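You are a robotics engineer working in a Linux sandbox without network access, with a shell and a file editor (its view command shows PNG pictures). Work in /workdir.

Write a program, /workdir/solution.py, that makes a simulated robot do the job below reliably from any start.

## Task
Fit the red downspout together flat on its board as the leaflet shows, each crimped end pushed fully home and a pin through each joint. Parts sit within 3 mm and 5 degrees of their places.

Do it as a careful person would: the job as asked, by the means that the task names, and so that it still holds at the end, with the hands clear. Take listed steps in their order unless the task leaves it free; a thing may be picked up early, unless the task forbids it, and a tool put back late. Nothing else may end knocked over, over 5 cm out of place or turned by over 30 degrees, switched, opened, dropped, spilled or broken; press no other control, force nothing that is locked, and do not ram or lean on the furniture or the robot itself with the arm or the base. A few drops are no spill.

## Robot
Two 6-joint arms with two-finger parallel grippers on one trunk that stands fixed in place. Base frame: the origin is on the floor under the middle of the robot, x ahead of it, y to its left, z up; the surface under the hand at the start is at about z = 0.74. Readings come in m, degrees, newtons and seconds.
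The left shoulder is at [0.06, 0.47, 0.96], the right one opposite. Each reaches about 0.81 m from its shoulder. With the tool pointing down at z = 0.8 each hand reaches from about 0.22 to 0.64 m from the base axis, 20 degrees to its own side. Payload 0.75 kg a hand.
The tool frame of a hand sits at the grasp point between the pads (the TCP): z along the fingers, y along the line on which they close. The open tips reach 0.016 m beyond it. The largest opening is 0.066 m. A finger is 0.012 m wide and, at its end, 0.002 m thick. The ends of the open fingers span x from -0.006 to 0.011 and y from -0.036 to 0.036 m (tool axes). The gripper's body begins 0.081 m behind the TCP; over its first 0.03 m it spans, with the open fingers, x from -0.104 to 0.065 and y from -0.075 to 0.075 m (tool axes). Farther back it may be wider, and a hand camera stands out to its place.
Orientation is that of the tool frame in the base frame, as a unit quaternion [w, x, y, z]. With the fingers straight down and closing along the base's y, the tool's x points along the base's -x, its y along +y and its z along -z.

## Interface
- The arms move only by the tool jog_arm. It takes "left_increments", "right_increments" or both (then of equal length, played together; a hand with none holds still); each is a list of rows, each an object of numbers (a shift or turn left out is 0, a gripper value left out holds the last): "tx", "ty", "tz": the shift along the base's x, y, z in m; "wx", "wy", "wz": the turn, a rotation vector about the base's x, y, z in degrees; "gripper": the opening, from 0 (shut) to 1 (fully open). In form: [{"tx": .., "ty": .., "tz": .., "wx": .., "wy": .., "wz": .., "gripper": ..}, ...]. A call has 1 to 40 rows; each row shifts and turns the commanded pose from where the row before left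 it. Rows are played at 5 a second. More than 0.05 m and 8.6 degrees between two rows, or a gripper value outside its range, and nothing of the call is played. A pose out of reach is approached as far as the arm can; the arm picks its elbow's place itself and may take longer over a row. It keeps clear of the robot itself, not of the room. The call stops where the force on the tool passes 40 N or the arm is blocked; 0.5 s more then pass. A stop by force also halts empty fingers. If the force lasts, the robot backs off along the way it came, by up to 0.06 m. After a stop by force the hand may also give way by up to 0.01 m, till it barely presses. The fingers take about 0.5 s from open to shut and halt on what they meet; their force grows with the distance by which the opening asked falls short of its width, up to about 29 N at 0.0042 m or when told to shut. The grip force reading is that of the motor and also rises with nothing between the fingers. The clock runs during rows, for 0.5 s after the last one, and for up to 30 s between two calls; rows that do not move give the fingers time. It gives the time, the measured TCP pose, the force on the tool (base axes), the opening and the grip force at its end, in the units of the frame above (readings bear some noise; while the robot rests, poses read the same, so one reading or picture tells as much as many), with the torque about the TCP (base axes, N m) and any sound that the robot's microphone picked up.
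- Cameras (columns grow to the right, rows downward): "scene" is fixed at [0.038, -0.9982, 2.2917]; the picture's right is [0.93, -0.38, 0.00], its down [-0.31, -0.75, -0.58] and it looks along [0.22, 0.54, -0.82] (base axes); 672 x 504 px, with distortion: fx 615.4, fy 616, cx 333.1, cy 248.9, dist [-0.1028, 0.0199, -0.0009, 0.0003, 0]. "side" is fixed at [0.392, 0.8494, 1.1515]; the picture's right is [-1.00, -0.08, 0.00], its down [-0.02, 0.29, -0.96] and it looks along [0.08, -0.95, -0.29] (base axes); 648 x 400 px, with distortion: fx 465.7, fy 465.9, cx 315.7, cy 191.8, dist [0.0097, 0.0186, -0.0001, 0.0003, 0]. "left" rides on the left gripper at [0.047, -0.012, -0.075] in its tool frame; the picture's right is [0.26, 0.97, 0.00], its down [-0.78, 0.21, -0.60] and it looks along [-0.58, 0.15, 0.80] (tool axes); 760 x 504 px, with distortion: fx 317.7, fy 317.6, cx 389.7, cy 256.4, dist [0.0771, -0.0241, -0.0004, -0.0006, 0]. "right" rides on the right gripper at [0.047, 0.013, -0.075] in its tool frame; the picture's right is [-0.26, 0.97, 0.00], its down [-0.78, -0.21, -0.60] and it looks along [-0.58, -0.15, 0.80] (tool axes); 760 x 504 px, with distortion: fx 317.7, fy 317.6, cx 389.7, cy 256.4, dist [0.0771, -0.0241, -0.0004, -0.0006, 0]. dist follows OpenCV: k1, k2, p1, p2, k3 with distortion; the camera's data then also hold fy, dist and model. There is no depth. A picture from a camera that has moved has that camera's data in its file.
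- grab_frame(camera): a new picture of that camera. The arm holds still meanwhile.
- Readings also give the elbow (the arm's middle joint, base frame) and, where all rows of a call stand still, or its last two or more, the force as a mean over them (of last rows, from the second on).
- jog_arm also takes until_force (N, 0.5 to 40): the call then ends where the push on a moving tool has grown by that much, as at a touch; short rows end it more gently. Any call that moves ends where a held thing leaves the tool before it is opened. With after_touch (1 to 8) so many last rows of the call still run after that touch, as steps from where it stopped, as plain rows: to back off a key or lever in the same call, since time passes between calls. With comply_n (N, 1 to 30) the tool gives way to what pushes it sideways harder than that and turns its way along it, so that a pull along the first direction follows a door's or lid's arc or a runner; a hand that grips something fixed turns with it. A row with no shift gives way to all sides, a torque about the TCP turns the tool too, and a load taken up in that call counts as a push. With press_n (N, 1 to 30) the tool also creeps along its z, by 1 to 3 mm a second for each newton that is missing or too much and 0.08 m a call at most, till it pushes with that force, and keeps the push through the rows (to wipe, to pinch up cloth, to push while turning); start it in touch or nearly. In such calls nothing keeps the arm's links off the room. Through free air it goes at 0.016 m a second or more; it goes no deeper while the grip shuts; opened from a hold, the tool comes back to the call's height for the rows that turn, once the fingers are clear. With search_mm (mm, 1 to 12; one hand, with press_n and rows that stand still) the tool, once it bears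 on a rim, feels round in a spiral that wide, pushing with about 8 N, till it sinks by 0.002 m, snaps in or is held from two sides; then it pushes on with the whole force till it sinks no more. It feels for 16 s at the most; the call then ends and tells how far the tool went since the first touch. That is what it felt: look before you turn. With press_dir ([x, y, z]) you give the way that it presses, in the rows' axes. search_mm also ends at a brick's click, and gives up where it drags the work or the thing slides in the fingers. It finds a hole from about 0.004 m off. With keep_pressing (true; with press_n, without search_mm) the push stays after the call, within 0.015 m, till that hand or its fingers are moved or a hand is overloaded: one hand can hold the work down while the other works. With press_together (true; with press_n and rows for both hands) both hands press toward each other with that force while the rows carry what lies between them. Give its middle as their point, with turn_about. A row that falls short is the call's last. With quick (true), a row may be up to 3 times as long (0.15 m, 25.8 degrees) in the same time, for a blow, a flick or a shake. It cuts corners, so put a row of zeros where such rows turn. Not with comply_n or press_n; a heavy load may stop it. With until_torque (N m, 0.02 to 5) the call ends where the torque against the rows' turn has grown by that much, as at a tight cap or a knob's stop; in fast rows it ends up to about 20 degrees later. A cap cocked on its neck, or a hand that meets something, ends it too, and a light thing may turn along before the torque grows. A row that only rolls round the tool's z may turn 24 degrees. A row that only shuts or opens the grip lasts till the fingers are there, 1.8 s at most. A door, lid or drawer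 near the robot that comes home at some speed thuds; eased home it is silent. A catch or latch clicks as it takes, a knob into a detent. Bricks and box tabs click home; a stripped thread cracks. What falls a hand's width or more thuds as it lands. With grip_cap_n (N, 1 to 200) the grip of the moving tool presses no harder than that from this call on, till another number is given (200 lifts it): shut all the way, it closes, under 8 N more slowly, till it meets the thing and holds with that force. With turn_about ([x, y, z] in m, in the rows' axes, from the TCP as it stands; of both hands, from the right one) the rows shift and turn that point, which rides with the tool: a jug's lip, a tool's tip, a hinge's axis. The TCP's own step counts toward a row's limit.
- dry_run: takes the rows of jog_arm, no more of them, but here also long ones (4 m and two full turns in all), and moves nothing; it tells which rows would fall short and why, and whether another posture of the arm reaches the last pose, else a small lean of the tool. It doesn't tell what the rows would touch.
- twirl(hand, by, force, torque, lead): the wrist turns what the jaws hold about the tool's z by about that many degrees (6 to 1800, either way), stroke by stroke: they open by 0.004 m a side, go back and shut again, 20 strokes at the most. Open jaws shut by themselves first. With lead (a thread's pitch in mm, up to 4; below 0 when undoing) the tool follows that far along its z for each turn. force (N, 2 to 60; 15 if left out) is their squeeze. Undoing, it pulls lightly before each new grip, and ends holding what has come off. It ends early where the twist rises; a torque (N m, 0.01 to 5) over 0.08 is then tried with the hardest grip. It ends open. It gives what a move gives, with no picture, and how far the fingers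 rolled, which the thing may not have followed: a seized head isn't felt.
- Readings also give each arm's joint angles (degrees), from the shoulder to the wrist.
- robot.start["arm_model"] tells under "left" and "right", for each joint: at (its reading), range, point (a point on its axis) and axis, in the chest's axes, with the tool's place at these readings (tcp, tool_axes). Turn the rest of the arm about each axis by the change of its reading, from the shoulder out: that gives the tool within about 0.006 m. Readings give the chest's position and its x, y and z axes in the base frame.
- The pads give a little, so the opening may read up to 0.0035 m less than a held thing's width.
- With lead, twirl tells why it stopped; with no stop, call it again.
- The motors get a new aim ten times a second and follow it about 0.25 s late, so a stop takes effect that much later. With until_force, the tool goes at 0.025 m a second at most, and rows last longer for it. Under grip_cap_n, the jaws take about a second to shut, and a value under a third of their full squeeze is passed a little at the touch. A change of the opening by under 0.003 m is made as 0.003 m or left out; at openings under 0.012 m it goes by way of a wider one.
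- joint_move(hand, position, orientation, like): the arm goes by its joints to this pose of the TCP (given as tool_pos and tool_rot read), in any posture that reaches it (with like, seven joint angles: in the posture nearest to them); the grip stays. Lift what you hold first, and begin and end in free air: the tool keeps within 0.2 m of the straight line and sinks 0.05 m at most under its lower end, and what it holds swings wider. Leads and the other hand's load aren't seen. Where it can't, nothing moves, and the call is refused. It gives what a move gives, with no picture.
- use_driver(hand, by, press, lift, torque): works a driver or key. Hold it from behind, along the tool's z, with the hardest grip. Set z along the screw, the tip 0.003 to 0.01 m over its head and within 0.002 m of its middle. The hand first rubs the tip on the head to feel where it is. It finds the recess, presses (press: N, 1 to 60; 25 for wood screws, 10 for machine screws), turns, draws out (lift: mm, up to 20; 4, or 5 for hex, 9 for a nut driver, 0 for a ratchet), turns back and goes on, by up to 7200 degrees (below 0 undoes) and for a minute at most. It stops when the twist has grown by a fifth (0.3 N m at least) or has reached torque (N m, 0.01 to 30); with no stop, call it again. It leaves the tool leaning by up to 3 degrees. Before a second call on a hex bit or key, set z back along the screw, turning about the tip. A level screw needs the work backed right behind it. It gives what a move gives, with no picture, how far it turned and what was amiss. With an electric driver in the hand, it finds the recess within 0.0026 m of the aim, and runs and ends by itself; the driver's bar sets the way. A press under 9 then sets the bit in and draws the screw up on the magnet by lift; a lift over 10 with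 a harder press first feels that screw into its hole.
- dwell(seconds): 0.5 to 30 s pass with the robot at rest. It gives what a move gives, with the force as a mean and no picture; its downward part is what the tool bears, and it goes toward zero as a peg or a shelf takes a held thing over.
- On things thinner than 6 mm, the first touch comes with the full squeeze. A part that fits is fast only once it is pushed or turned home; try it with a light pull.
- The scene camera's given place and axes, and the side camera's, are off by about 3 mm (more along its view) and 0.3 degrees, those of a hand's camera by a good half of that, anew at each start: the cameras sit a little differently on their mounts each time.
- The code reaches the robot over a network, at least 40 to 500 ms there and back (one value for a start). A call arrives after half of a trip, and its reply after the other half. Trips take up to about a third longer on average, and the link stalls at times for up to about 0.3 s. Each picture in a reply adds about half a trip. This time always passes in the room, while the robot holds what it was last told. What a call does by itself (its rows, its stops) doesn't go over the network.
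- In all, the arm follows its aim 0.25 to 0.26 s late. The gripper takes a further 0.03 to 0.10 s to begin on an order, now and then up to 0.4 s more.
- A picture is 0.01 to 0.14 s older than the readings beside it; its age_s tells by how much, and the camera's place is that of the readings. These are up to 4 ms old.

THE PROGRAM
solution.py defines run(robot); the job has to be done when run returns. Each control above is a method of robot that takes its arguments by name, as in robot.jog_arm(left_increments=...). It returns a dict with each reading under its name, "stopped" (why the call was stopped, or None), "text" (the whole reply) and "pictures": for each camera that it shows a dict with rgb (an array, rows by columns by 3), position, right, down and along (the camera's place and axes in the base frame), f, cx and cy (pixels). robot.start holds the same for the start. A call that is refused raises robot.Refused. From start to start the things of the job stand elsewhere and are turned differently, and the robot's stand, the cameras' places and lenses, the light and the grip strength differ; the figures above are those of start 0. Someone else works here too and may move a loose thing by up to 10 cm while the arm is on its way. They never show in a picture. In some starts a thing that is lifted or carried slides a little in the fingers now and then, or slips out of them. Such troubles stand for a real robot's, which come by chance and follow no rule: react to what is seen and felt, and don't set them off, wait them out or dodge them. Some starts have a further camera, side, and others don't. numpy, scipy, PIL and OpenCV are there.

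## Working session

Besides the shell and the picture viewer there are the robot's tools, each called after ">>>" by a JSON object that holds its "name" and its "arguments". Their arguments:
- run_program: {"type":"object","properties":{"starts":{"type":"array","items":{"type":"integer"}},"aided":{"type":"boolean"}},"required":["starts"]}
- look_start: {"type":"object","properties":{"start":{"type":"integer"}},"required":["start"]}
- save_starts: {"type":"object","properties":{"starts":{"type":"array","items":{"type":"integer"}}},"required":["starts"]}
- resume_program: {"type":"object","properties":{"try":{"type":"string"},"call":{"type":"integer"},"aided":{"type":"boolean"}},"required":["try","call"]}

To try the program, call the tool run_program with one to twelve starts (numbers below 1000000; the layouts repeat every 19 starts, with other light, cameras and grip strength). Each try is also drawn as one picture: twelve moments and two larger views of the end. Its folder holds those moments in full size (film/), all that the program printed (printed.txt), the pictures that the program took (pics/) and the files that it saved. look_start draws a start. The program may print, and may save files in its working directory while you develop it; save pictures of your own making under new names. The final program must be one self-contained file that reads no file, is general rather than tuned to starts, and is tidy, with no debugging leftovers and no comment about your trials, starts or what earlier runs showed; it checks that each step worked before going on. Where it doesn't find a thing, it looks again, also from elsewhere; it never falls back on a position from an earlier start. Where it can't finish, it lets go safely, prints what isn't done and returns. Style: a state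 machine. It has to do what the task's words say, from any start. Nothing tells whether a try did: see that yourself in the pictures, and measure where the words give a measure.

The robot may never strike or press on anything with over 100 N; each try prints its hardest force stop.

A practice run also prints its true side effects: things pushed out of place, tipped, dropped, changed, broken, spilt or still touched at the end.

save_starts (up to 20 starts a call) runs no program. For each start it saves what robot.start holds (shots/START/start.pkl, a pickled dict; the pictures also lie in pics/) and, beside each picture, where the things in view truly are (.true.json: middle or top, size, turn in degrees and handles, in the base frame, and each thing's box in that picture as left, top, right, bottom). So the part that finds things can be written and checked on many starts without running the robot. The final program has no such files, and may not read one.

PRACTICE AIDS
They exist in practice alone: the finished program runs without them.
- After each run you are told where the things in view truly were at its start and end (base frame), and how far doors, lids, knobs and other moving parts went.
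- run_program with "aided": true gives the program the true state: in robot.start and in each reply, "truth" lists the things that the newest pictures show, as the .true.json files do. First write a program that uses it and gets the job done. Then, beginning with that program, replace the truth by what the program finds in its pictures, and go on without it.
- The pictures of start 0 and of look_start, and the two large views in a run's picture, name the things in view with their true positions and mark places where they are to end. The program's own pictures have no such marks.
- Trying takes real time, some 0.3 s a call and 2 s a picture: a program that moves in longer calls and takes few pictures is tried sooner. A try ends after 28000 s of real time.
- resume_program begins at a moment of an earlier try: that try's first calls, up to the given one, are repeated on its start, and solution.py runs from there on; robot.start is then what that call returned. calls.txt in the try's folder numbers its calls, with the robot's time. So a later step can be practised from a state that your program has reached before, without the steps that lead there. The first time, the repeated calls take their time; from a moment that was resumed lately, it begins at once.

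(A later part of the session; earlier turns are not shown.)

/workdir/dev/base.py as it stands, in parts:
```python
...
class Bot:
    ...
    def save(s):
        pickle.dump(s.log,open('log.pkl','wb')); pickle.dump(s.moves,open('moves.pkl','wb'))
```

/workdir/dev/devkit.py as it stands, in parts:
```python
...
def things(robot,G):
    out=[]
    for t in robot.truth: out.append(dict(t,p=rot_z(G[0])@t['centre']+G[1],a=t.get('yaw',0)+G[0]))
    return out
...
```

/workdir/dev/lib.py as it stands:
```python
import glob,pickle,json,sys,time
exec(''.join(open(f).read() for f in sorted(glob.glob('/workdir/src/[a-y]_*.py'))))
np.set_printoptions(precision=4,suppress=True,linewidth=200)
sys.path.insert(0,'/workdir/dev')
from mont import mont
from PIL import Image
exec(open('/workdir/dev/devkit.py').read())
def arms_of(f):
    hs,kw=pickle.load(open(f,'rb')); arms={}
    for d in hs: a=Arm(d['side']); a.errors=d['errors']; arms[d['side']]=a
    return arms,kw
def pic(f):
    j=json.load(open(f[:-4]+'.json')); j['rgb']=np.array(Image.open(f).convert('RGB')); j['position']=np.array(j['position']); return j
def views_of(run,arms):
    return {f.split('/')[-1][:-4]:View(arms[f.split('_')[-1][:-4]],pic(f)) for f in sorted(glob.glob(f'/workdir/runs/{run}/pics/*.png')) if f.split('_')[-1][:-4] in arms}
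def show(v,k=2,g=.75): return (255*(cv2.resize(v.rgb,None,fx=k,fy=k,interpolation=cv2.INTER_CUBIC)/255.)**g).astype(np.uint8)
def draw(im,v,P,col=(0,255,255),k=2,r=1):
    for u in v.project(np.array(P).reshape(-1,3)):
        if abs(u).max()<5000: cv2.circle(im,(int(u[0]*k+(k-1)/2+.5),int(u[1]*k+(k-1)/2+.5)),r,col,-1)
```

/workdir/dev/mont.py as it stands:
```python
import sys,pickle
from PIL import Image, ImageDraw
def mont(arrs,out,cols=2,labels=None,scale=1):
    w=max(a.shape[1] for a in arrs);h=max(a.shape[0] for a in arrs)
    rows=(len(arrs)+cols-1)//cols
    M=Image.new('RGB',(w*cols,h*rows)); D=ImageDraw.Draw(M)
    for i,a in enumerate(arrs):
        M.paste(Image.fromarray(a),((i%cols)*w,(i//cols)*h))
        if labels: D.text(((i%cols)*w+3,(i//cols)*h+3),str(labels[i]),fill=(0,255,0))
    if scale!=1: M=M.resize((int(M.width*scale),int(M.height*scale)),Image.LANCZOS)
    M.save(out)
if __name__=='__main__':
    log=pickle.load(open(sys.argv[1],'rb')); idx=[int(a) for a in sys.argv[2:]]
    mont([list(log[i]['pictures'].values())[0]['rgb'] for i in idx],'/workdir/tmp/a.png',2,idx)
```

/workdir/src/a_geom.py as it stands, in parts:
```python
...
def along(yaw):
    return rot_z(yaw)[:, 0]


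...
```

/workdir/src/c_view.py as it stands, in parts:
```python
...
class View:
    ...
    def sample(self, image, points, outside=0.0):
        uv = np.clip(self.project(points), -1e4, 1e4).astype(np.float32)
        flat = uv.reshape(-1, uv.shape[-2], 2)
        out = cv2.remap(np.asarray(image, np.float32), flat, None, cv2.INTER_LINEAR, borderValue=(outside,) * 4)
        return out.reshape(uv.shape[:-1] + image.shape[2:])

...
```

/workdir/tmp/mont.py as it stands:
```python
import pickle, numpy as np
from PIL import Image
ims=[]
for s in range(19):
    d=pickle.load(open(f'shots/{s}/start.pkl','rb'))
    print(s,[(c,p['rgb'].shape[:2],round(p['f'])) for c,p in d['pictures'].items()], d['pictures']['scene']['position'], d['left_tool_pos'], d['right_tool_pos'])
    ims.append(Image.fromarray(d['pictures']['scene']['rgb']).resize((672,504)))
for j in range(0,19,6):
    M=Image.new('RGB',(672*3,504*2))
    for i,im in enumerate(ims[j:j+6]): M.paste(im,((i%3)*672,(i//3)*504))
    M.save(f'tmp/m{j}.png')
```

>>> {"name": "run_program", "arguments": {"starts": [19,20,21,22,23,24,25,26,27,28], "aided": true}}

```text
start 19: the program ran to its end; ended at 119 s after 43 calls; force stops 0; side effects: none; picture: runs/023_start19/film.png
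truly, at the start (base frame, m): red elbow middle [0.363, 0.259, 0.792], turned -176.0 degrees; short red pipe middle [0.508, -0.043, 0.792], turned -88.0 degrees; red elbow middle [0.584, 0.293, 0.792], turned -15.0 degrees; long red pipe middle [0.635, -0.089, 0.792], turned -90.0 degrees; red elbow middle [0.599, -0.41, 0.792], turned -90.0 degrees; medium red pipe middle [0.382, -0.459, 0.792], turned -14.0 degrees; sheet pin middle [0.55, 0.173, 0.758], turned 60.0 degrees; sheet pin middle [0.582, -0.093, 0.758], turned -135.0 degrees; sheet pin middle [0.566, -0.21, 0.758], turned 57.0 degrees; sheet pin middle [0.583, -0.004, 0.758], turned -89.0 degrees; sheet pin middle [0.47, 0.039, 0.758], turned 66.0 degrees; downspout kit board middle [0.5, -0.05, 0.755], turned -90.0 degrees; downspout adapter middle [0.59, -0.885, 0.761], turned -90.0 degrees
truly, at the end (base frame, m): red elbow middle [0.363, 0.259, 0.792], turned -176.0 degrees; short red pipe middle [0.508, -0.043, 0.792], turned -88.0 degrees; red elbow middle [0.584, 0.293, 0.792], turned -15.0 degrees; long red pipe middle [0.635, -0.089, 0.792], turned -90.0 degrees; red elbow middle [0.599, -0.41, 0.792], turned -90.0 degrees; medium red pipe middle [0.382, -0.459, 0.792], turned -14.0 degrees; sheet pin middle [0.55, 0.173, 0.758], turned 60.0 degrees; sheet pin middle [0.582, -0.093, 0.758], turned -135.0 degrees; sheet pin middle [0.566, -0.21, 0.758], turned 57.0 degrees; sheet pin middle [0.583, -0.004, 0.758], turned -89.0 degrees; sheet pin middle [0.47, 0.039, 0.758], turned 66.0 degrees
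91 [ 569  251  800 1467 1588 1356 1483 1398 1109  513  455  570 1437 1198 1276 1072 1127 1007] 2917.0
(np.float64(-0.02553102675300621), array([0.0007, 0.0005, 0.    ]))
saved rig.pkl at call 43

start 20: the program ran to its end; ended at 124 s after 43 calls; force stops 0; side effects: none; picture: runs/023_start20/film.png
truly, at the start (base frame, m): red elbow middle [0.342, 0.366, 0.792], turned -89.0 degrees; short red pipe middle [0.384, -0.143, 0.792], turned 57.0 degrees; red elbow middle [0.53, 0.351, 0.792], turned -14.0 degrees; long red pipe middle [0.586, -0.03, 0.792], turned -89.0 degrees; red elbow middle [0.554, -0.352, 0.792], turned -89.0 degrees; medium red pipe middle [0.359, -0.297, 0.792], turned -151.0 degrees; sheet pin middle [0.445, 0.167, 0.758], turned -156.0 degrees; sheet pin middle [0.356, 0.026, 0.758], turned -103.0 degrees; sheet pin middle [0.399, 0.191, 0.758], turned 139.0 degrees; sheet pin middle [0.342, 0.088, 0.758], turned -138.0 degrees; sheet pin middle [0.509, 0.001, 0.758], turned -135.0 degrees; downspout kit board middle [0.451, 0.007, 0.755], turned -89.0 degrees
truly, at the end (base frame, m): red elbow middle [0.342, 0.366, 0.792], turned -89.0 degrees; short red pipe middle [0.384, -0.143, 0.792], turned 57.0 degrees; red elbow middle [0.53, 0.351, 0.792], turned -14.0 degrees; long red pipe middle [0.586, -0.03, 0.792], turned -89.0 degrees; red elbow middle [0.554, -0.352, 0.792], turned -89.0 degrees; medium red pipe middle [0.359, -0.297, 0.792], turned -151.0 degrees; sheet pin middle [0.445, 0.167, 0.758], turned -156.0 degrees; sheet pin middle [0.356, 0.026, 0.758], turned -103.0 degrees; sheet pin middle [0.399, 0.191, 0.758], turned 139.0 degrees; sheet pin middle [0.342, 0.088, 0.758], turned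 -138.0 degrees; sheet pin middle [0.509, 0.001, 0.758], turned -135.0 degrees
117 [ 855  381  838 1636 2347 1875 2332 1861 1280  493  563  896 1904 1569 1119 1688 1772  943] 4487.0
(np.float64(-0.884427180713325), array([-0.0072,  0.0063,  0.    ]))
saved rig.pkl at call 43

start 21: the program ran to its end; ended at 116 s after 43 calls; force stops 0; side effects: none; picture: runs/023_start21/film.png
truly, at the start (base frame, m): red elbow middle [0.396, 0.441, 0.792], turned 169.0 degrees; short red pipe middle [0.512, -0.007, 0.792], turned 83.0 degrees; red elbow middle [0.584, 0.443, 0.792], turned -15.0 degrees; long red pipe middle [0.635, 0.061, 0.792], turned -90.0 degrees; red elbow middle [0.599, -0.26, 0.792], turned -90.0 degrees; medium red pipe middle [0.412, -0.19, 0.792], turned -61.0 degrees; sheet pin middle [0.549, 0.27, 0.758], turned -166.0 degrees; sheet pin middle [0.46, 0.122, 0.758], turned 168.0 degrees; sheet pin middle [0.408, 0.264, 0.758], turned -172.0 degrees; sheet pin middle [0.454, 0.288, 0.758], turned -133.0 degrees; sheet pin middle [0.556, 0.134, 0.758], turned 63.0 degrees; downspout adapter middle [0.59, -0.735, 0.761], turned -90.0 degrees; leaf basket middle [0.585, -0.825, 0.776], turned 90.0 degrees; folded crew t-shirt middle [0.699, -0.514, 0.769], turned -89.0 degrees; downspout kit board middle [0.5, 0.1, 0.755], turned -90.0 degrees; fine screen middle [0.715, -0.758, 0.784], turned -90.0 degrees
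truly, at the end (base frame, m): red elbow middle [0.396, 0.441, 0.792], turned 169.0 degrees; short red pipe middle [0.512, -0.007, 0.792], turned 83.0 degrees; red elbow middle [0.584, 0.443, 0.792], turned -15.0 degrees; long red pipe middle [0.635, 0.061, 0.792], turned -90.0 degrees; red elbow middle [0.599, -0.26, 0.792], turned -90.0 degrees; medium red pipe middle [0.412, -0.19, 0.792], turned -61.0 degrees; sheet pin middle [0.549, 0.27, 0.758], turned -166.0 degrees; sheet pin middle [0.46, 0.122, 0.758], turned 168.0 degrees; sheet pin middle [0.408, 0.264, 0.758], turned -172.0 degrees; sheet pin middle [0.454, 0.288, 0.758], turned -133.0 degrees; sheet pin middle [0.556, 0.134, 0.758], turned 63.0 degrees
121 [ 980  429  840 1280 1767 1252 1207  844 1494   68  153  228  839  577  374  610  825  273] 1865.0
(np.float64(-0.37429607760340566), array([ 0.0008, -0.0002,  0.    ]))
saved rig.pkl at call 43

start 22: the program ran to its end; ended at 130 s after 43 calls; force stops 0; side effects: none; picture: runs/023_start22/film.png
truly, at the start (base frame, m): red elbow middle [0.403, 0.317, 0.792], turned -91.0 degrees; short red pipe middle [0.465, 0.141, 0.792], turned 160.0 degrees; red elbow middle [0.59, 0.299, 0.792], turned -16.0 degrees; long red pipe middle [0.637, -0.084, 0.792], turned -91.0 degrees; red elbow middle [0.597, -0.405, 0.792], turned -91.0 degrees; medium red pipe middle [0.387, -0.31, 0.792], turned -172.0 degrees; sheet pin middle [0.385, 0.141, 0.758], turned -107.0 degrees; sheet pin middle [0.576, -0.113, 0.758], turned -127.0 degrees; sheet pin middle [0.541, -0.14, 0.758], turned 139.0 degrees; sheet pin middle [0.478, 0.046, 0.758], turned -128.0 degrees; sheet pin middle [0.474, -0.18, 0.758], turned -57.0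 degrees; downspout kit board middle [0.503, -0.044, 0.755], turned -91.0 degrees
truly, at the end (base frame, m): red elbow middle [0.403, 0.317, 0.792], turned -91.0 degrees; short red pipe middle [0.465, 0.141, 0.792], turned 160.0 degrees; red elbow middle [0.59, 0.299, 0.792], turned -16.0 degrees; long red pipe middle [0.637, -0.084, 0.792], turned -91.0 degrees; red elbow middle [0.597, -0.405, 0.792], turned -91.0 degrees; medium red pipe middle [0.387, -0.31, 0.792], turned -172.0 degrees; sheet pin middle [0.385, 0.141, 0.758], turned -107.0 degrees; sheet pin middle [0.576, -0.113, 0.758], turned -127.0 degrees; sheet pin middle [0.541, -0.14, 0.758], turned 139.0 degrees; sheet pin middle [0.478, 0.046, 0.758], turned -128.0 degrees; sheet pin middle [0.474, -0.18, 0.758], turned -57.0 degrees
100 [ 498  360  961 1773 2564 1496 2572 2597 1241 1185 1083 1484 2674 3332 2826 2528 2172 1966] 6540.0
(np.float64(0.9661991873766104), array([ 0.0043, -0.0029,  0.    ]))
saved rig.pkl at call 43

start 23: the program ran to its end; ended at 117 s after 43 calls; force stops 0; side effects: none; picture: runs/023_start23/film.png
truly, at the start (base frame, m): red elbow middle [0.319, 0.348, 0.792], turned -147.0 degrees; short red pipe middle [0.522, 0.139, 0.792], turned -46.0 degrees; red elbow middle [0.534, 0.343, 0.792], turned -15.0 degrees; long red pipe middle [0.585, -0.039, 0.792], turned -90.0 degrees; red elbow middle [0.549, -0.36, 0.792], turned -90.0 degrees; medium red pipe middle [0.375, -0.263, 0.792], turned -69.0 degrees; sheet pin middle [0.441, -0.159, 0.758], turned 129.0 degrees; sheet pin middle [0.422, 0.006, 0.758], turned -167.0 degrees; sheet pin middle [0.523, -0.095, 0.758], turned -52.0 degrees; sheet pin middle [0.44, 0.06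, 0.758], turned -65.0 degrees; sheet pin middle [0.349, -0.152, 0.758], turned -39.0 degrees; downspout kit board middle [0.45, 0.0, 0.755], turned -90.0 degrees
truly, at the end (base frame, m): red elbow middle [0.319, 0.348, 0.792], turned -147.0 degrees; short red pipe middle [0.522, 0.139, 0.792], turned -46.0 degrees; red elbow middle [0.534, 0.343, 0.792], turned -15.0 degrees; long red pipe middle [0.585, -0.039, 0.792], turned -90.0 degrees; red elbow middle [0.549, -0.36, 0.792], turned -90.0 degrees; medium red pipe middle [0.375, -0.263, 0.792], turned -69.0 degrees; sheet pin middle [0.441, -0.159, 0.758], turned 129.0 degrees; sheet pin middle [0.422, 0.006, 0.758], turned -167.0 degrees; sheet pin middle [0.523, -0.095, 0.758], turned -52.0 degrees; sheet pin middle [0.44, 0.06, 0.758], turned -65.0 degrees; sheet pin middle [0.349, -0.152, 0.758], turned -39.0 degrees
87 [ 345   42  319  681  659  580 1005  707  452  634  353  671 1510 1317 1499 1139 1149 1140] 2136.0
(np.float64(-0.1992878101762634), array([0.0028, 0.0009, 0.    ]))
saved rig.pkl at call 43

start 24: the program ran to its end; ended at 121 s after 43 calls; force stops 0; side effects: none; picture: runs/023_start24/film.png
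truly, at the start (base frame, m): red elbow middle [0.384, 0.283, 0.792], turned 143.0 degrees; short red pipe middle [0.492, -0.141, 0.792], turned -108.0 degrees; red elbow middle [0.584, 0.293, 0.792], turned -15.0 degrees; long red pipe middle [0.635, -0.089, 0.792], turned -90.0 degrees; red elbow middle [0.599, -0.41, 0.792], turned -90.0 degrees; medium red pipe middle [0.454, -0.368, 0.792], turned -61.0 degrees; sheet pin middle [0.497, 0.138, 0.758], turned -32.0 degrees; sheet pin middle [0.458, 0.122, 0.758], turned 96.0 degrees; sheet pin middle [0.573, -0.005, 0.758], turned 11.0 degrees; sheet pin middle [0.498, 0.043, 0.758], turned -113.0 degrees; sheet pin middle [0.397, 0.08, 0.758], turned -178.0 degrees; downspout kit board middle [0.5, -0.05, 0.755], turned -90.0 degrees
truly, at the end (base frame, m): red elbow middle [0.384, 0.283, 0.792], turned 143.0 degrees; short red pipe middle [0.492, -0.141, 0.792], turned -108.0 degrees; red elbow middle [0.584, 0.293, 0.792], turned -15.0 degrees; long red pipe middle [0.635, -0.089, 0.792], turned -90.0 degrees; red elbow middle [0.599, -0.41, 0.792], turned -90.0 degrees; medium red pipe middle [0.454, -0.368, 0.792], turned -61.0 degrees; sheet pin middle [0.497, 0.138, 0.758], turned -32.0 degrees; sheet pin middle [0.458, 0.122, 0.758], turned 96.0 degrees; sheet pin middle [0.573, -0.005, 0.758], turned 11.0 degrees; sheet pin middle [0.498, 0.043, 0.758], turned -113.0 degrees; sheet pin middle [0.397, 0.08, 0.758], turned -178.0 degrees
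103 [ 546  313  840 1611 1388 1235 1758 1192 1055  565  783  766 1859 2103 1856 1744 1537 1447] 3580.0
(np.float64(-0.5013215286556812), array([-0.0004,  0.0011,  0.    ]))
saved rig.pkl at call 43

start 25: the program ran to its end; ended at 136 s after 43 calls; force stops 0; side effects: none; picture: runs/023_start25/film.png
truly, at the start (base frame, m): red elbow middle [0.389, 0.452, 0.792], turned -165.0 degrees; short red pipe middle [0.45, 0.02, 0.792], turned -168.0 degrees; red elbow middle [0.581, 0.455, 0.792], turned -15.0 degrees; long red pipe middle [0.632, 0.072, 0.792], turned -90.0 degrees; red elbow middle [0.596, -0.249, 0.792], turned -90.0 degrees; medium red pipe middle [0.394, -0.237, 0.792], turned -23.0 degrees; sheet pin middle [0.408, 0.199, 0.758], turned -104.0 degrees; sheet pin middle [0.568, 0.003, 0.759], turned 136.0 degrees; sheet pin middle [0.572, -0.027, 0.758], turned 44.0 degrees; sheet pin middle [0.43, 0.263, 0.758], turned -109.0 degrees; sheet pin middle [0.491, 0.13, 0.758], turned 152.0 degrees; downspout kit board middle [0.497, 0.111, 0.755], turned -90.0 degrees
truly, at the end (base frame, m): red elbow middle [0.389, 0.452, 0.792], turned -165.0 degrees; short red pipe middle [0.45, 0.02, 0.792], turned -168.0 degrees; red elbow middle [0.581, 0.455, 0.792], turned -15.0 degrees; long red pipe middle [0.632, 0.072, 0.792], turned -90.0 degrees; red elbow middle [0.596, -0.249, 0.792], turned -90.0 degrees; medium red pipe middle [0.394, -0.237, 0.792], turned -23.0 degrees; sheet pin middle [0.408, 0.199, 0.758], turned -104.0 degrees; sheet pin middle [0.568, 0.003, 0.759], turned 136.0 degrees; sheet pin middle [0.572, -0.027, 0.758], turned 44.0 degrees; sheet pin middle [0.43, 0.263, 0.758], turned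 -109.0 degrees; sheet pin middle [0.491, 0.13, 0.758], turned 152.0 degrees
110 [ 644  778 1030 1402 2241 1156 1606 1808 1472  457  447 1088 1660 1384 1005 1696 1779 1087] 3287.0
(np.float64(0.6809228530507125), array([-0.0078,  0.0013,  0.    ]))
saved rig.pkl at call 43

start 26: the program ran to its end; ended at 122 s after 43 calls; force stops 0; side effects: none; picture: runs/023_start26/film.png
truly, at the start (base frame, m): red elbow middle [0.335, 0.324, 0.792], turned -146.0 degrees; short red pipe middle [0.423, 0.067, 0.792], turned -36.0 degrees; red elbow middle [0.534, 0.343, 0.792], turned -15.0 degrees; long red pipe middle [0.585, -0.039, 0.792], turned -90.0 degrees; red elbow middle [0.549, -0.36, 0.792], turned -90.0 degrees; medium red pipe middle [0.382, -0.315, 0.792], turned 96.0 degrees; sheet pin middle [0.535, 0.123, 0.758], turned -48.0 degrees; sheet pin middle [0.412, -0.049, 0.758], turned 12.0 degrees; sheet pin middle [0.571, -0.162, 0.758], turned 81.0 degrees; sheet pin middle [0.373, -0.061, 0.758], turned 140.0 degrees; sheet pin middle [0.38, -0.019, 0.758], turned -171.0 degrees; downspout kit board middle [0.45, 0.0, 0.755], turned -90.0 degrees
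truly, at the end (base frame, m): red elbow middle [0.335, 0.324, 0.792], turned -146.0 degrees; short red pipe middle [0.423, 0.067, 0.792], turned -36.0 degrees; red elbow middle [0.534, 0.343, 0.792], turned -15.0 degrees; long red pipe middle [0.585, -0.039, 0.792], turned -90.0 degrees; red elbow middle [0.549, -0.36, 0.792], turned -90.0 degrees; medium red pipe middle [0.382, -0.315, 0.792], turned 96.0 degrees; sheet pin middle [0.535, 0.123, 0.758], turned -48.0 degrees; sheet pin middle [0.412, -0.049, 0.758], turned 12.0 degrees; sheet pin middle [0.571, -0.162, 0.758], turned 81.0 degrees; sheet pin middle [0.373, -0.061, 0.758], turned 140.0 degrees; sheet pin middle [0.38, -0.019, 0.758], turned -171.0 degrees
110 [ 397  231  591 1143 1029  783  850  925  577  743  454 1021 1210 1676 1590 1779 1136 1179] 2522.0
(np.float64(-0.7575204770892465), array([0.0002, 0.0023, 0.    ]))
saved rig.pkl at call 43

start 27: the program ran to its end; ended at 133 s after 43 calls; force stops 0; side effects: none; picture: runs/023_start27/film.png
truly, at the start (base frame, m): red elbow middle [0.407, 0.292, 0.792], turned -19.0 degrees; short red pipe middle [0.461, -0.189, 0.792], turned 103.0 degrees; red elbow middle [0.583, 0.294, 0.792], turned -15.0 degrees; long red pipe middle [0.635, -0.089, 0.792], turned -90.0 degrees; red elbow middle [0.599, -0.41, 0.792], turned -90.0 degrees; medium red pipe middle [0.358, -0.432, 0.792], turned 122.0 degrees; sheet pin middle [0.568, -0.009, 0.758], turned -173.0 degrees; sheet pin middle [0.56, -0.1, 0.758], turned 101.0 degrees; sheet pin middle [0.385, -0.055, 0.758], turned -6.0 degrees; sheet pin middle [0.534, 0.121, 0.758], turned -165.0 degrees; sheet pin middle [0.421, -0.044, 0.758], turned 113.0 degrees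; downspout kit board middle [0.5, -0.05, 0.755], turned -90.0 degrees; downspout adapter middle [0.59, -0.885, 0.761], turned -90.0 degrees; leaf basket middle [0.585, -0.975, 0.776], turned 90.0 degrees
truly, at the end (base frame, m): red elbow middle [0.407, 0.292, 0.792], turned -19.0 degrees; short red pipe middle [0.461, -0.189, 0.792], turned 103.0 degrees; red elbow middle [0.583, 0.294, 0.792], turned -15.0 degrees; long red pipe middle [0.635, -0.089, 0.792], turned -90.0 degrees; red elbow middle [0.599, -0.41, 0.792], turned -90.0 degrees; medium red pipe middle [0.358, -0.432, 0.792], turned 122.0 degrees; sheet pin middle [0.568, -0.009, 0.758], turned -173.0 degrees; sheet pin middle [0.56, -0.1, 0.758], turned 101.0 degrees; sheet pin middle [0.385, -0.055, 0.758], turned -6.0 degrees; sheet pin middle [0.534, 0.121, 0.758], turned -165.0 degrees; sheet pin middle [0.421, -0.044, 0.758], turned 113.0 degrees
99 [1679  645 1448 2849 3550 2913 3822 3037 2094  707  826  889 3088 2852 2042 2746 2541 1428] 8129.0
(np.float64(0.8730537545610579), array([ 0.007 , -0.0005,  0.    ]))
saved rig.pkl at call 43

start 28: the program ran to its end; ended at 138 s after 43 calls; force stops 0; side effects: none; picture: runs/023_start28/film.png
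truly, at the start (base frame, m): red elbow middle [0.346, 0.36, 0.792], turned -90.0 degrees; short red pipe middle [0.302, 0.247, 0.792], turned -175.0 degrees; red elbow middle [0.533, 0.344, 0.792], turned -15.0 degrees; long red pipe middle [0.585, -0.039, 0.792], turned -90.0 degrees; red elbow middle [0.549, -0.36, 0.792], turned -90.0 degrees; medium red pipe middle [0.385, -0.401, 0.792], turned 87.0 degrees; sheet pin middle [0.41, 0.256, 0.758], turned -44.0 degrees; sheet pin middle [0.45, 0.147, 0.758], turned 61.0 degrees; sheet pin middle [0.349, -0.167, 0.758], turned 157.0 degrees; sheet pin middle [0.343, -0.033, 0.758], turned -144.0 degrees; sheet pin middle [0.411, 0.062, 0.758], turned -178.0 degrees; downspout kit board middle [0.45, 0.0, 0.755], turned -90.0 degrees
truly, at the end (base frame, m): red elbow middle [0.346, 0.36, 0.792], turned -90.0 degrees; short red pipe middle [0.302, 0.247, 0.792], turned -175.0 degrees; red elbow middle [0.533, 0.344, 0.792], turned -15.0 degrees; long red pipe middle [0.585, -0.039, 0.792], turned -90.0 degrees; red elbow middle [0.549, -0.36, 0.792], turned -90.0 degrees; medium red pipe middle [0.385, -0.401, 0.792], turned 87.0 degrees; sheet pin middle [0.41, 0.256, 0.758], turned -44.0 degrees; sheet pin middle [0.45, 0.147, 0.758], turned 61.0 degrees; sheet pin middle [0.349, -0.167, 0.758], turned 157.0 degrees; sheet pin middle [0.343, -0.033, 0.758], turned -144.0 degrees; sheet pin middle [0.411, 0.062, 0.758], turned -178.0 degrees
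122 [ 563  308  771 1602 1924 1794 1933 1839 1012  604  433 1051 1520 2053 1801 1971 1734 1151] 4634.0
(np.float64(-0.6109138386026867), array([0.0002, 0.0015, 0.    ]))
saved rig.pkl at call 43
```

```bash
ls /workdir/runs
```

```text
002_start2
003_start4
004_start14
004_start9
005_start9
006_start9
008_start0
008_start4
009_start0
010_start0
011_start0
012_start0
013_start0
014_start0
015_start0
016_start0
017_start0
018_start0
019_start0
020_start0
021_start0
022_start0
023_start19
023_start20
023_start21
023_start22
023_start23
023_start24
023_start25
023_start26
023_start27
023_start28
```

```bash
cd /workdir; python - <<'EOF'
exec(open('dev/lib.py').read())
ims=[];ks=[]
for n in range(19,29):
    fs=sorted(glob.glob(f'runs/023_start{n}/pics/*left.png')); 
    ims.append(np.array(Image.open(fs[-1]).convert('RGB'))[:300,130:660]); ks.append(str(n))
mont(ims,'tmp/a.png',3,ks,1)
im=np.array(Image.open('runs/019_start0/pics/175_left.png').convert('RGB'))[::-1,::-1]
Image.fromarray(cv2.resize(im[280:440,40:340],None,fx=4,fy=4,interpolation=cv2.INTER_CUBIC)).save('tmp/b.png')
EOF
```

```text
(no output)
```

View /workdir/tmp/a.png

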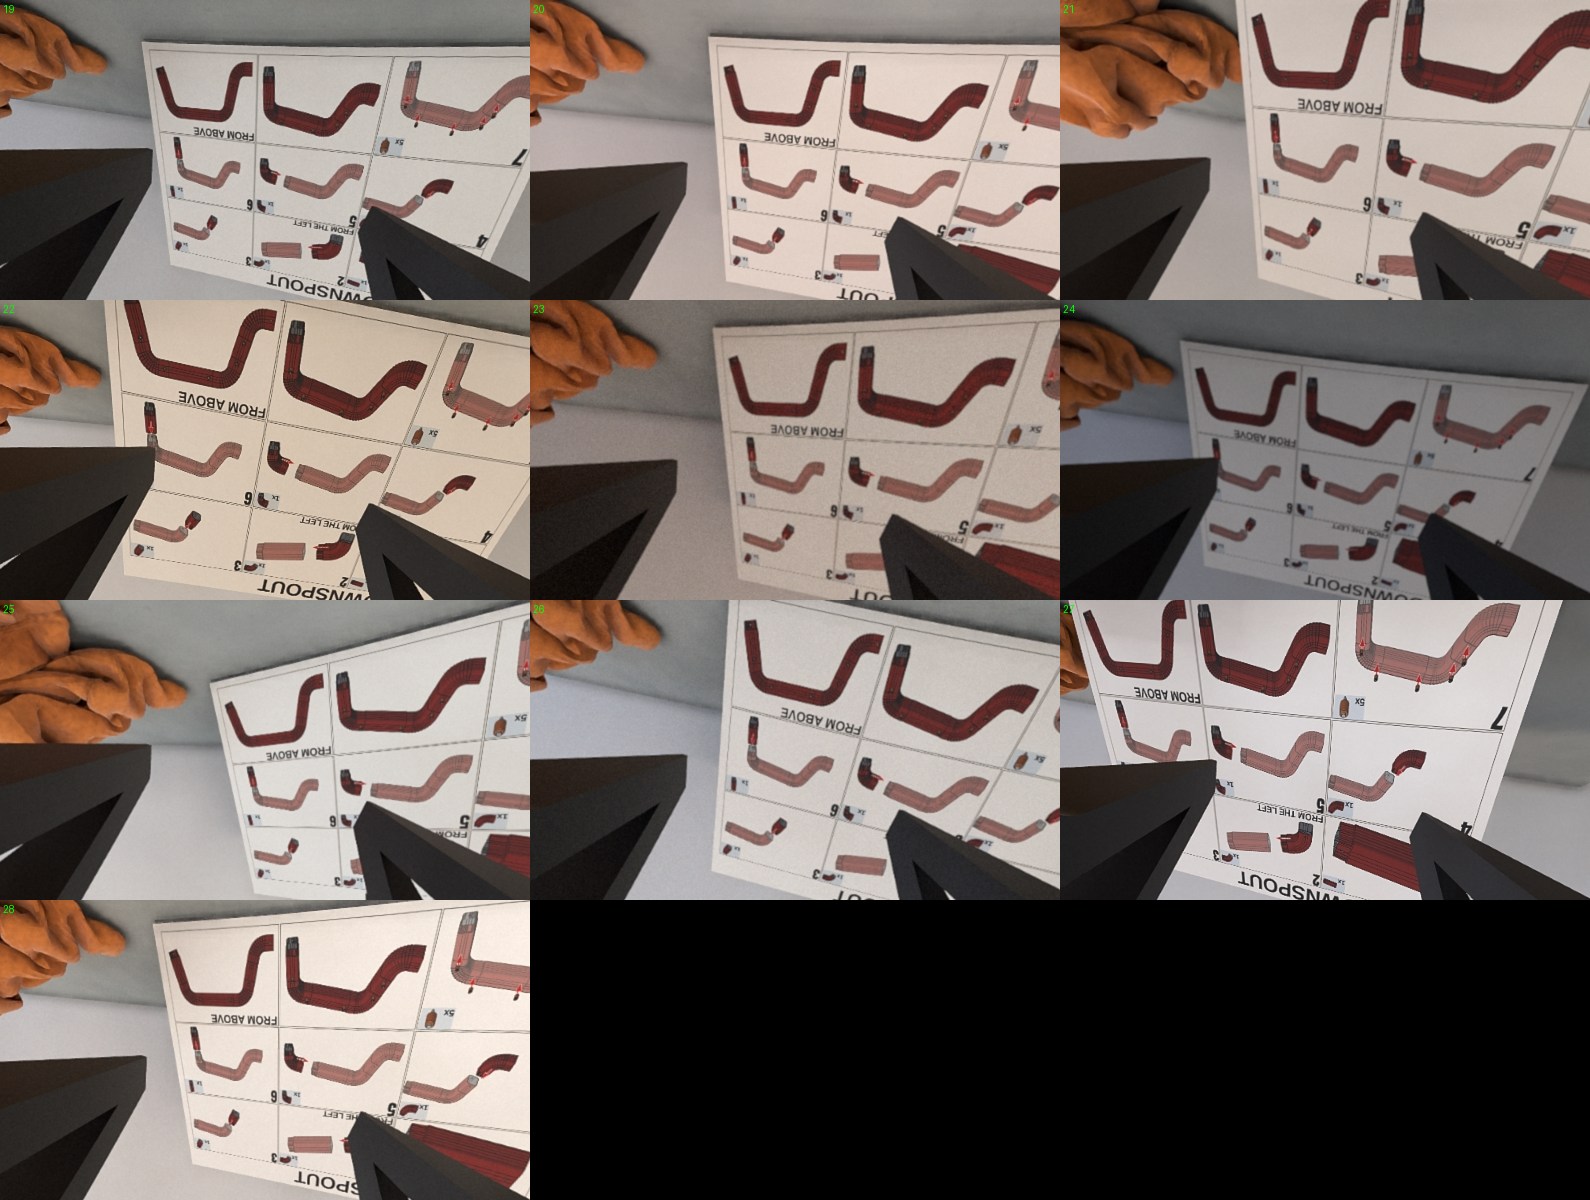

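View /workdir/tmp/b.png

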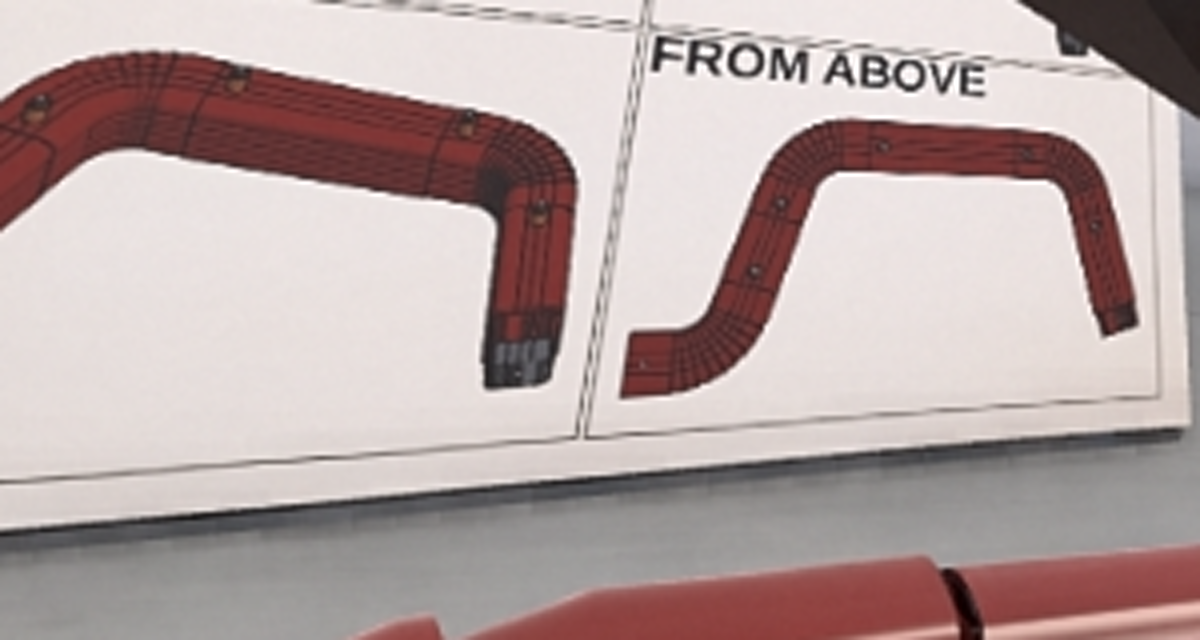

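```bash
cd /workdir; cat >> dev/lib.py <<'EOF'
def survey(run):
    arms,kw=arms_of(f'/workdir/runs/{run}/rig.pkl'); V=list(views_of(run,arms).values())
    if len(V)==19: V.pop(9)
    for v,(p,a) in zip(V,kw['poses']): v.place,v.axes=p,a
    class R: truth=kw.get('first',kw['truth'])
    return arms,V,things(R,kw['G'])
RUNS=[f'023_start{n}' for n in range(19,29)]
EOF
python - <<'EOF'
exec(open('dev/lib.py').read())
ims=[]
for run,idx in (('023_start24',(3,6,14)),('023_start22',(3,5,11)),('023_start23',(2,7,12))):
    arms,V,T=survey(run)
    for i in idx:
        v=V[i]; im=show(v,1,.6); ims.append(im)
mont(ims,'tmp/a.png',3,None,.8)
for run in RUNS:
    arms,V,T=survey(run); out=[]
    for side in(slice(0,9),slice(9,18)):
        W=[];R=[];P=[]
        for v in V[side]:
            f=np.dstack([v.redness,v.yellowness,v.rgb[...,1]]); W.append(f[v.wood][::50])
            for t in T:
                if 'pipe' in t['name']: R.append(v.sample(f,(t['p']+[0,0,.038]+np.linspace(-.02,.02,9)[:,None]*along(t['a']+90))[None],np.nan)[0])
                if 'pin' in t['name']: P.append(v.sample(f,(t['p']-.005*along(t['a']+90)+np.linspace(-.004,.004,5)[:,None]*along(t['a']))[None],np.nan)[0])
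        W,R,P=[np.concatenate(a) for a in(W,R,P)]; R=R[R[:,0]>.35]; P=P[(P[:,1]>.4)&(P[:,0]>.3)]
        out.append(' | '.join(' '.join('%.2f/%.2f/%.2f'%tuple(np.percentile(a[:,k],[10,50,90])) for k in(0,1))+' g%d'%np.median(a[:,2]) for a in(W,R,P)))
    print(run[-2:],out[0],'\n  ',out[1])
EOF
```

```text
Traceback (most recent call last):
  File "<stdin>", line 18, in <module>
  File "<stdin>", line 18, in <genexpr>
  File "<stdin>", line 18, in <genexpr>
IndexError: index -1 is out of bounds for axis 0 with size 0
```

View /workdir/tmp/a.png

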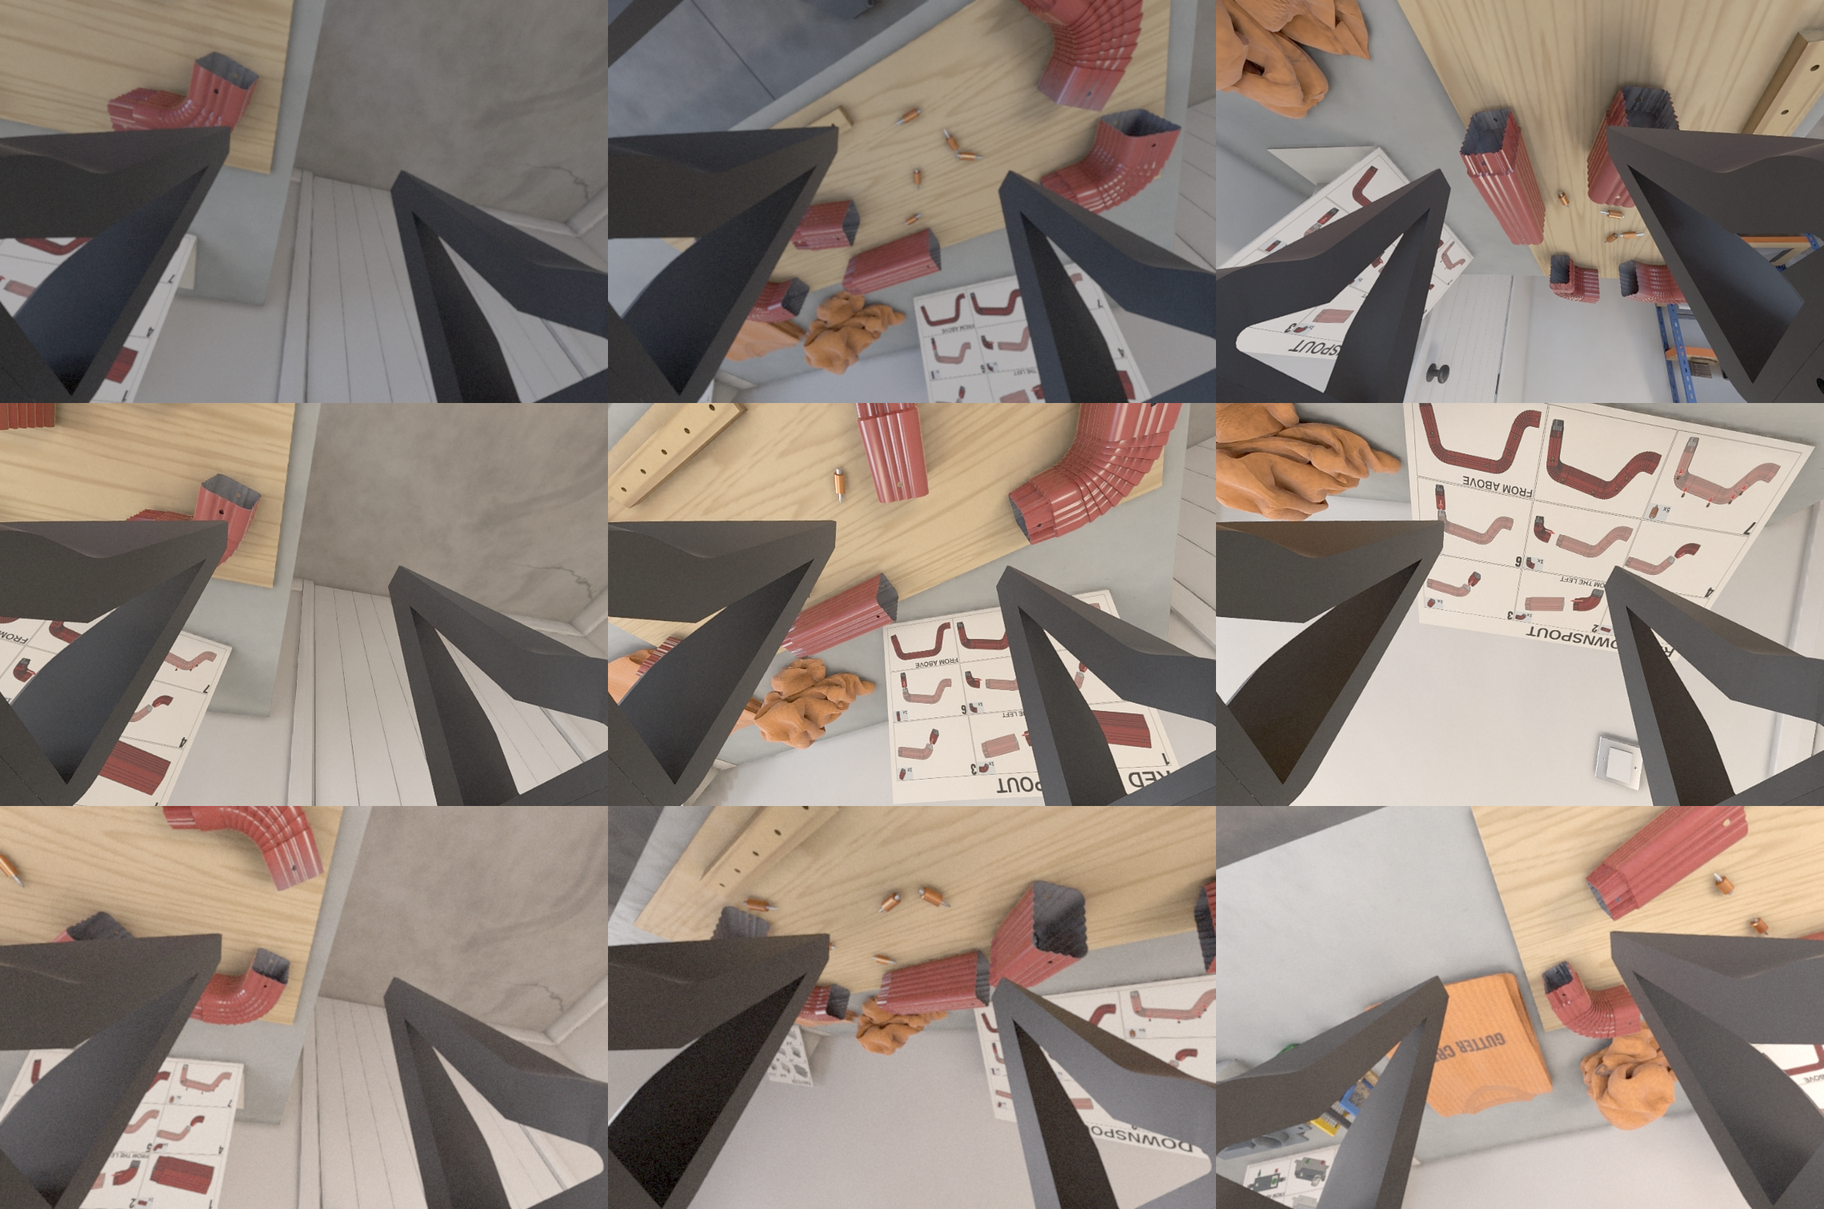

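```bash
cd /workdir; sed -i "s/if f.split('_')\[-1\]\[:-4\] in arms}/if f.split('_')[-1][:-4] in arms and '\/000_' not in f}/" dev/lib.py; ls runs/023_start19/pics | grep png | tr '\n' ' '; python - <<'EOF'
exec(open('dev/lib.py').read())
for run in RUNS:
    arms,V,T=survey(run); out=[]
    for side in(slice(0,9),slice(9,18)):
        W=[];R=[];P=[]
        for v in V[side]:
            f=np.dstack([v.redness,v.yellowness,v.rgb[...,1]]); W.append(f[v.wood][::50])
            for t in T:
                if 'pipe' in t['name']: R.append(v.sample(f,(t['p']+[0,0,.038]+np.linspace(-.02,.02,9)[:,None]*along(t['a']+90))[None],np.nan)[0])
                if 'pin' in t['name']: P.append(v.sample(f,(t['p']-.005*along(t['a']+90)+np.linspace(-.004,.004,5)[:,None]*along(t['a']))[None],np.nan)[0])
        W,R,P=[np.concatenate(a) for a in(W,R,P)]; R=R[R[:,0]>.35]; P=P[(P[:,1]>.4)&(P[:,0]>.3)]
        out.append(' | '.join(' '.join('%.2f/%.2f/%.2f'%tuple(np.percentile(a[:,k],[10,50,90])) for k in(0,1))+' g%d'%np.median(a[:,2]) for a in(W,R,P)))
    print(run[-2:],out[0],'\n  ',out[1])
EOF
```

```text
000_left.png 000_right.png 000_scene.png 000_side.png 005_left.png 008_left.png 010_left.png 013_left.png 015_left.png 018_left.png 020_left.png 023_left.png 025_left.png 028_left.png 032_right.png 034_right.png 037_right.png 039_right.png 042_right.png 044_right.png 047_right.png 050_right.png 052_right.png 055_scene.png 19 0.15/0.17/0.20 0.29/0.31/0.34 g123 | 0.54/0.61/0.75 -0.02/0.05/0.06 g61 | 0.50/0.60/0.66 0.52/0.65/0.80 g59 
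   0.15/0.17/0.20 0.25/0.28/0.31 g138 | 0.51/0.75/0.86 0.01/0.03/0.04 g59 | 0.42/0.51/0.61 0.42/0.51/0.60 g96
20 0.20/0.21/0.24 0.28/0.31/0.34 g148 | 0.53/0.66/0.79 -0.02/0.03/0.07 g77 | 0.49/0.60/0.73 0.50/0.62/0.79 g81 
   0.19/0.20/0.24 0.27/0.31/0.34 g141 | 0.64/0.82/0.91 0.05/0.07/0.08 g60 | 0.45/0.58/0.65 0.47/0.58/0.70 g77
21 0.18/0.20/0.23 0.29/0.32/0.35 g137 | 0.45/0.64/0.87 -0.01/0.07/0.10 g71 | 0.47/0.58/0.66 0.50/0.62/0.74 g76 
   0.18/0.21/0.24 0.30/0.34/0.38 g116 | 0.55/0.78/0.92 0.06/0.09/0.12 g52 | 0.45/0.55/0.63 0.49/0.58/0.77 g59
22 0.20/0.22/0.26 0.33/0.37/0.40 g138 | 0.53/0.67/0.86 0.03/0.11/0.14 g70 | 0.50/0.60/0.75 0.51/0.67/0.93 g76 
   0.17/0.20/0.23 0.29/0.32/0.36 g123 | 0.55/0.78/0.88 0.06/0.07/0.09 g54 | 0.46/0.56/0.66 0.47/0.60/0.77 g76
23 0.22/0.24/0.27 0.31/0.34/0.38 g125 | 0.59/0.75/0.95 0.03/0.09/0.13 g56 | 0.48/0.61/0.73 0.51/0.64/0.86 g66 
   0.21/0.23/0.26 0.31/0.34/0.38 g173 | 0.60/0.83/0.93 0.08/0.11/0.13 g77 | 0.48/0.62/0.73 0.50/0.65/0.77 g91
24 0.15/0.17/0.20 0.25/0.28/0.31 g89 | 0.50/0.59/0.71 -0.10/-0.03/0.01 g47 | 0.46/0.54/0.63 0.45/0.57/0.72 g51 
   0.17/0.19/0.22 0.28/0.31/0.35 g117 | 0.56/0.78/0.89 -0.01/0.05/0.08 g48 | 0.45/0.54/0.62 0.47/0.57/0.72 g74
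25 0.15/0.17/0.19 0.27/0.30/0.34 g159 | 0.46/0.67/0.82 -0.00/0.05/0.07 g73 | 0.38/0.49/0.63 0.43/0.56/0.72 g104 
   0.22/0.23/0.26 0.29/0.31/0.35 g152 | 0.51/0.75/0.88 0.05/0.07/0.09 g71 | 0.43/0.56/0.75 0.45/0.55/0.66 g101
26 0.15/0.17/0.20 0.27/0.30/0.33 g135 | 0.49/0.61/0.83 -0.06/0.03/0.06 g69 | 0.45/0.55/0.66 0.46/0.58/0.74 g76 
   0.15/0.16/0.19 0.28/0.30/0.33 g133 | 0.50/0.70/0.83 0.02/0.05/0.07 g60 | 0.45/0.55/0.62 0.51/0.60/0.68 g71
27 0.17/0.19/0.21 0.25/0.28/0.32 g143 | 0.48/0.59/0.72 -0.05/0.03/0.06 g79 | 0.42/0.52/0.65 0.44/0.56/0.73 g90 
   0.17/0.19/0.23 0.30/0.33/0.36 g128 | 0.48/0.79/0.88 0.03/0.07/0.10 g54 | 0.49/0.56/0.67 0.54/0.61/0.74 g75
28 0.18/0.19/0.22 0.28/0.32/0.35 g155 | 0.46/0.60/0.74 -0.01/0.07/0.09 g79 | 0.45/0.57/0.65 0.51/0.62/0.73 g93 
   0.07/0.08/0.12 0.22/0.25/0.31 g166 | 0.52/0.65/0.74 0.00/0.02/0.03 g75 | 0.37/0.46/0.51 0.46/0.53/0.60 g88
```

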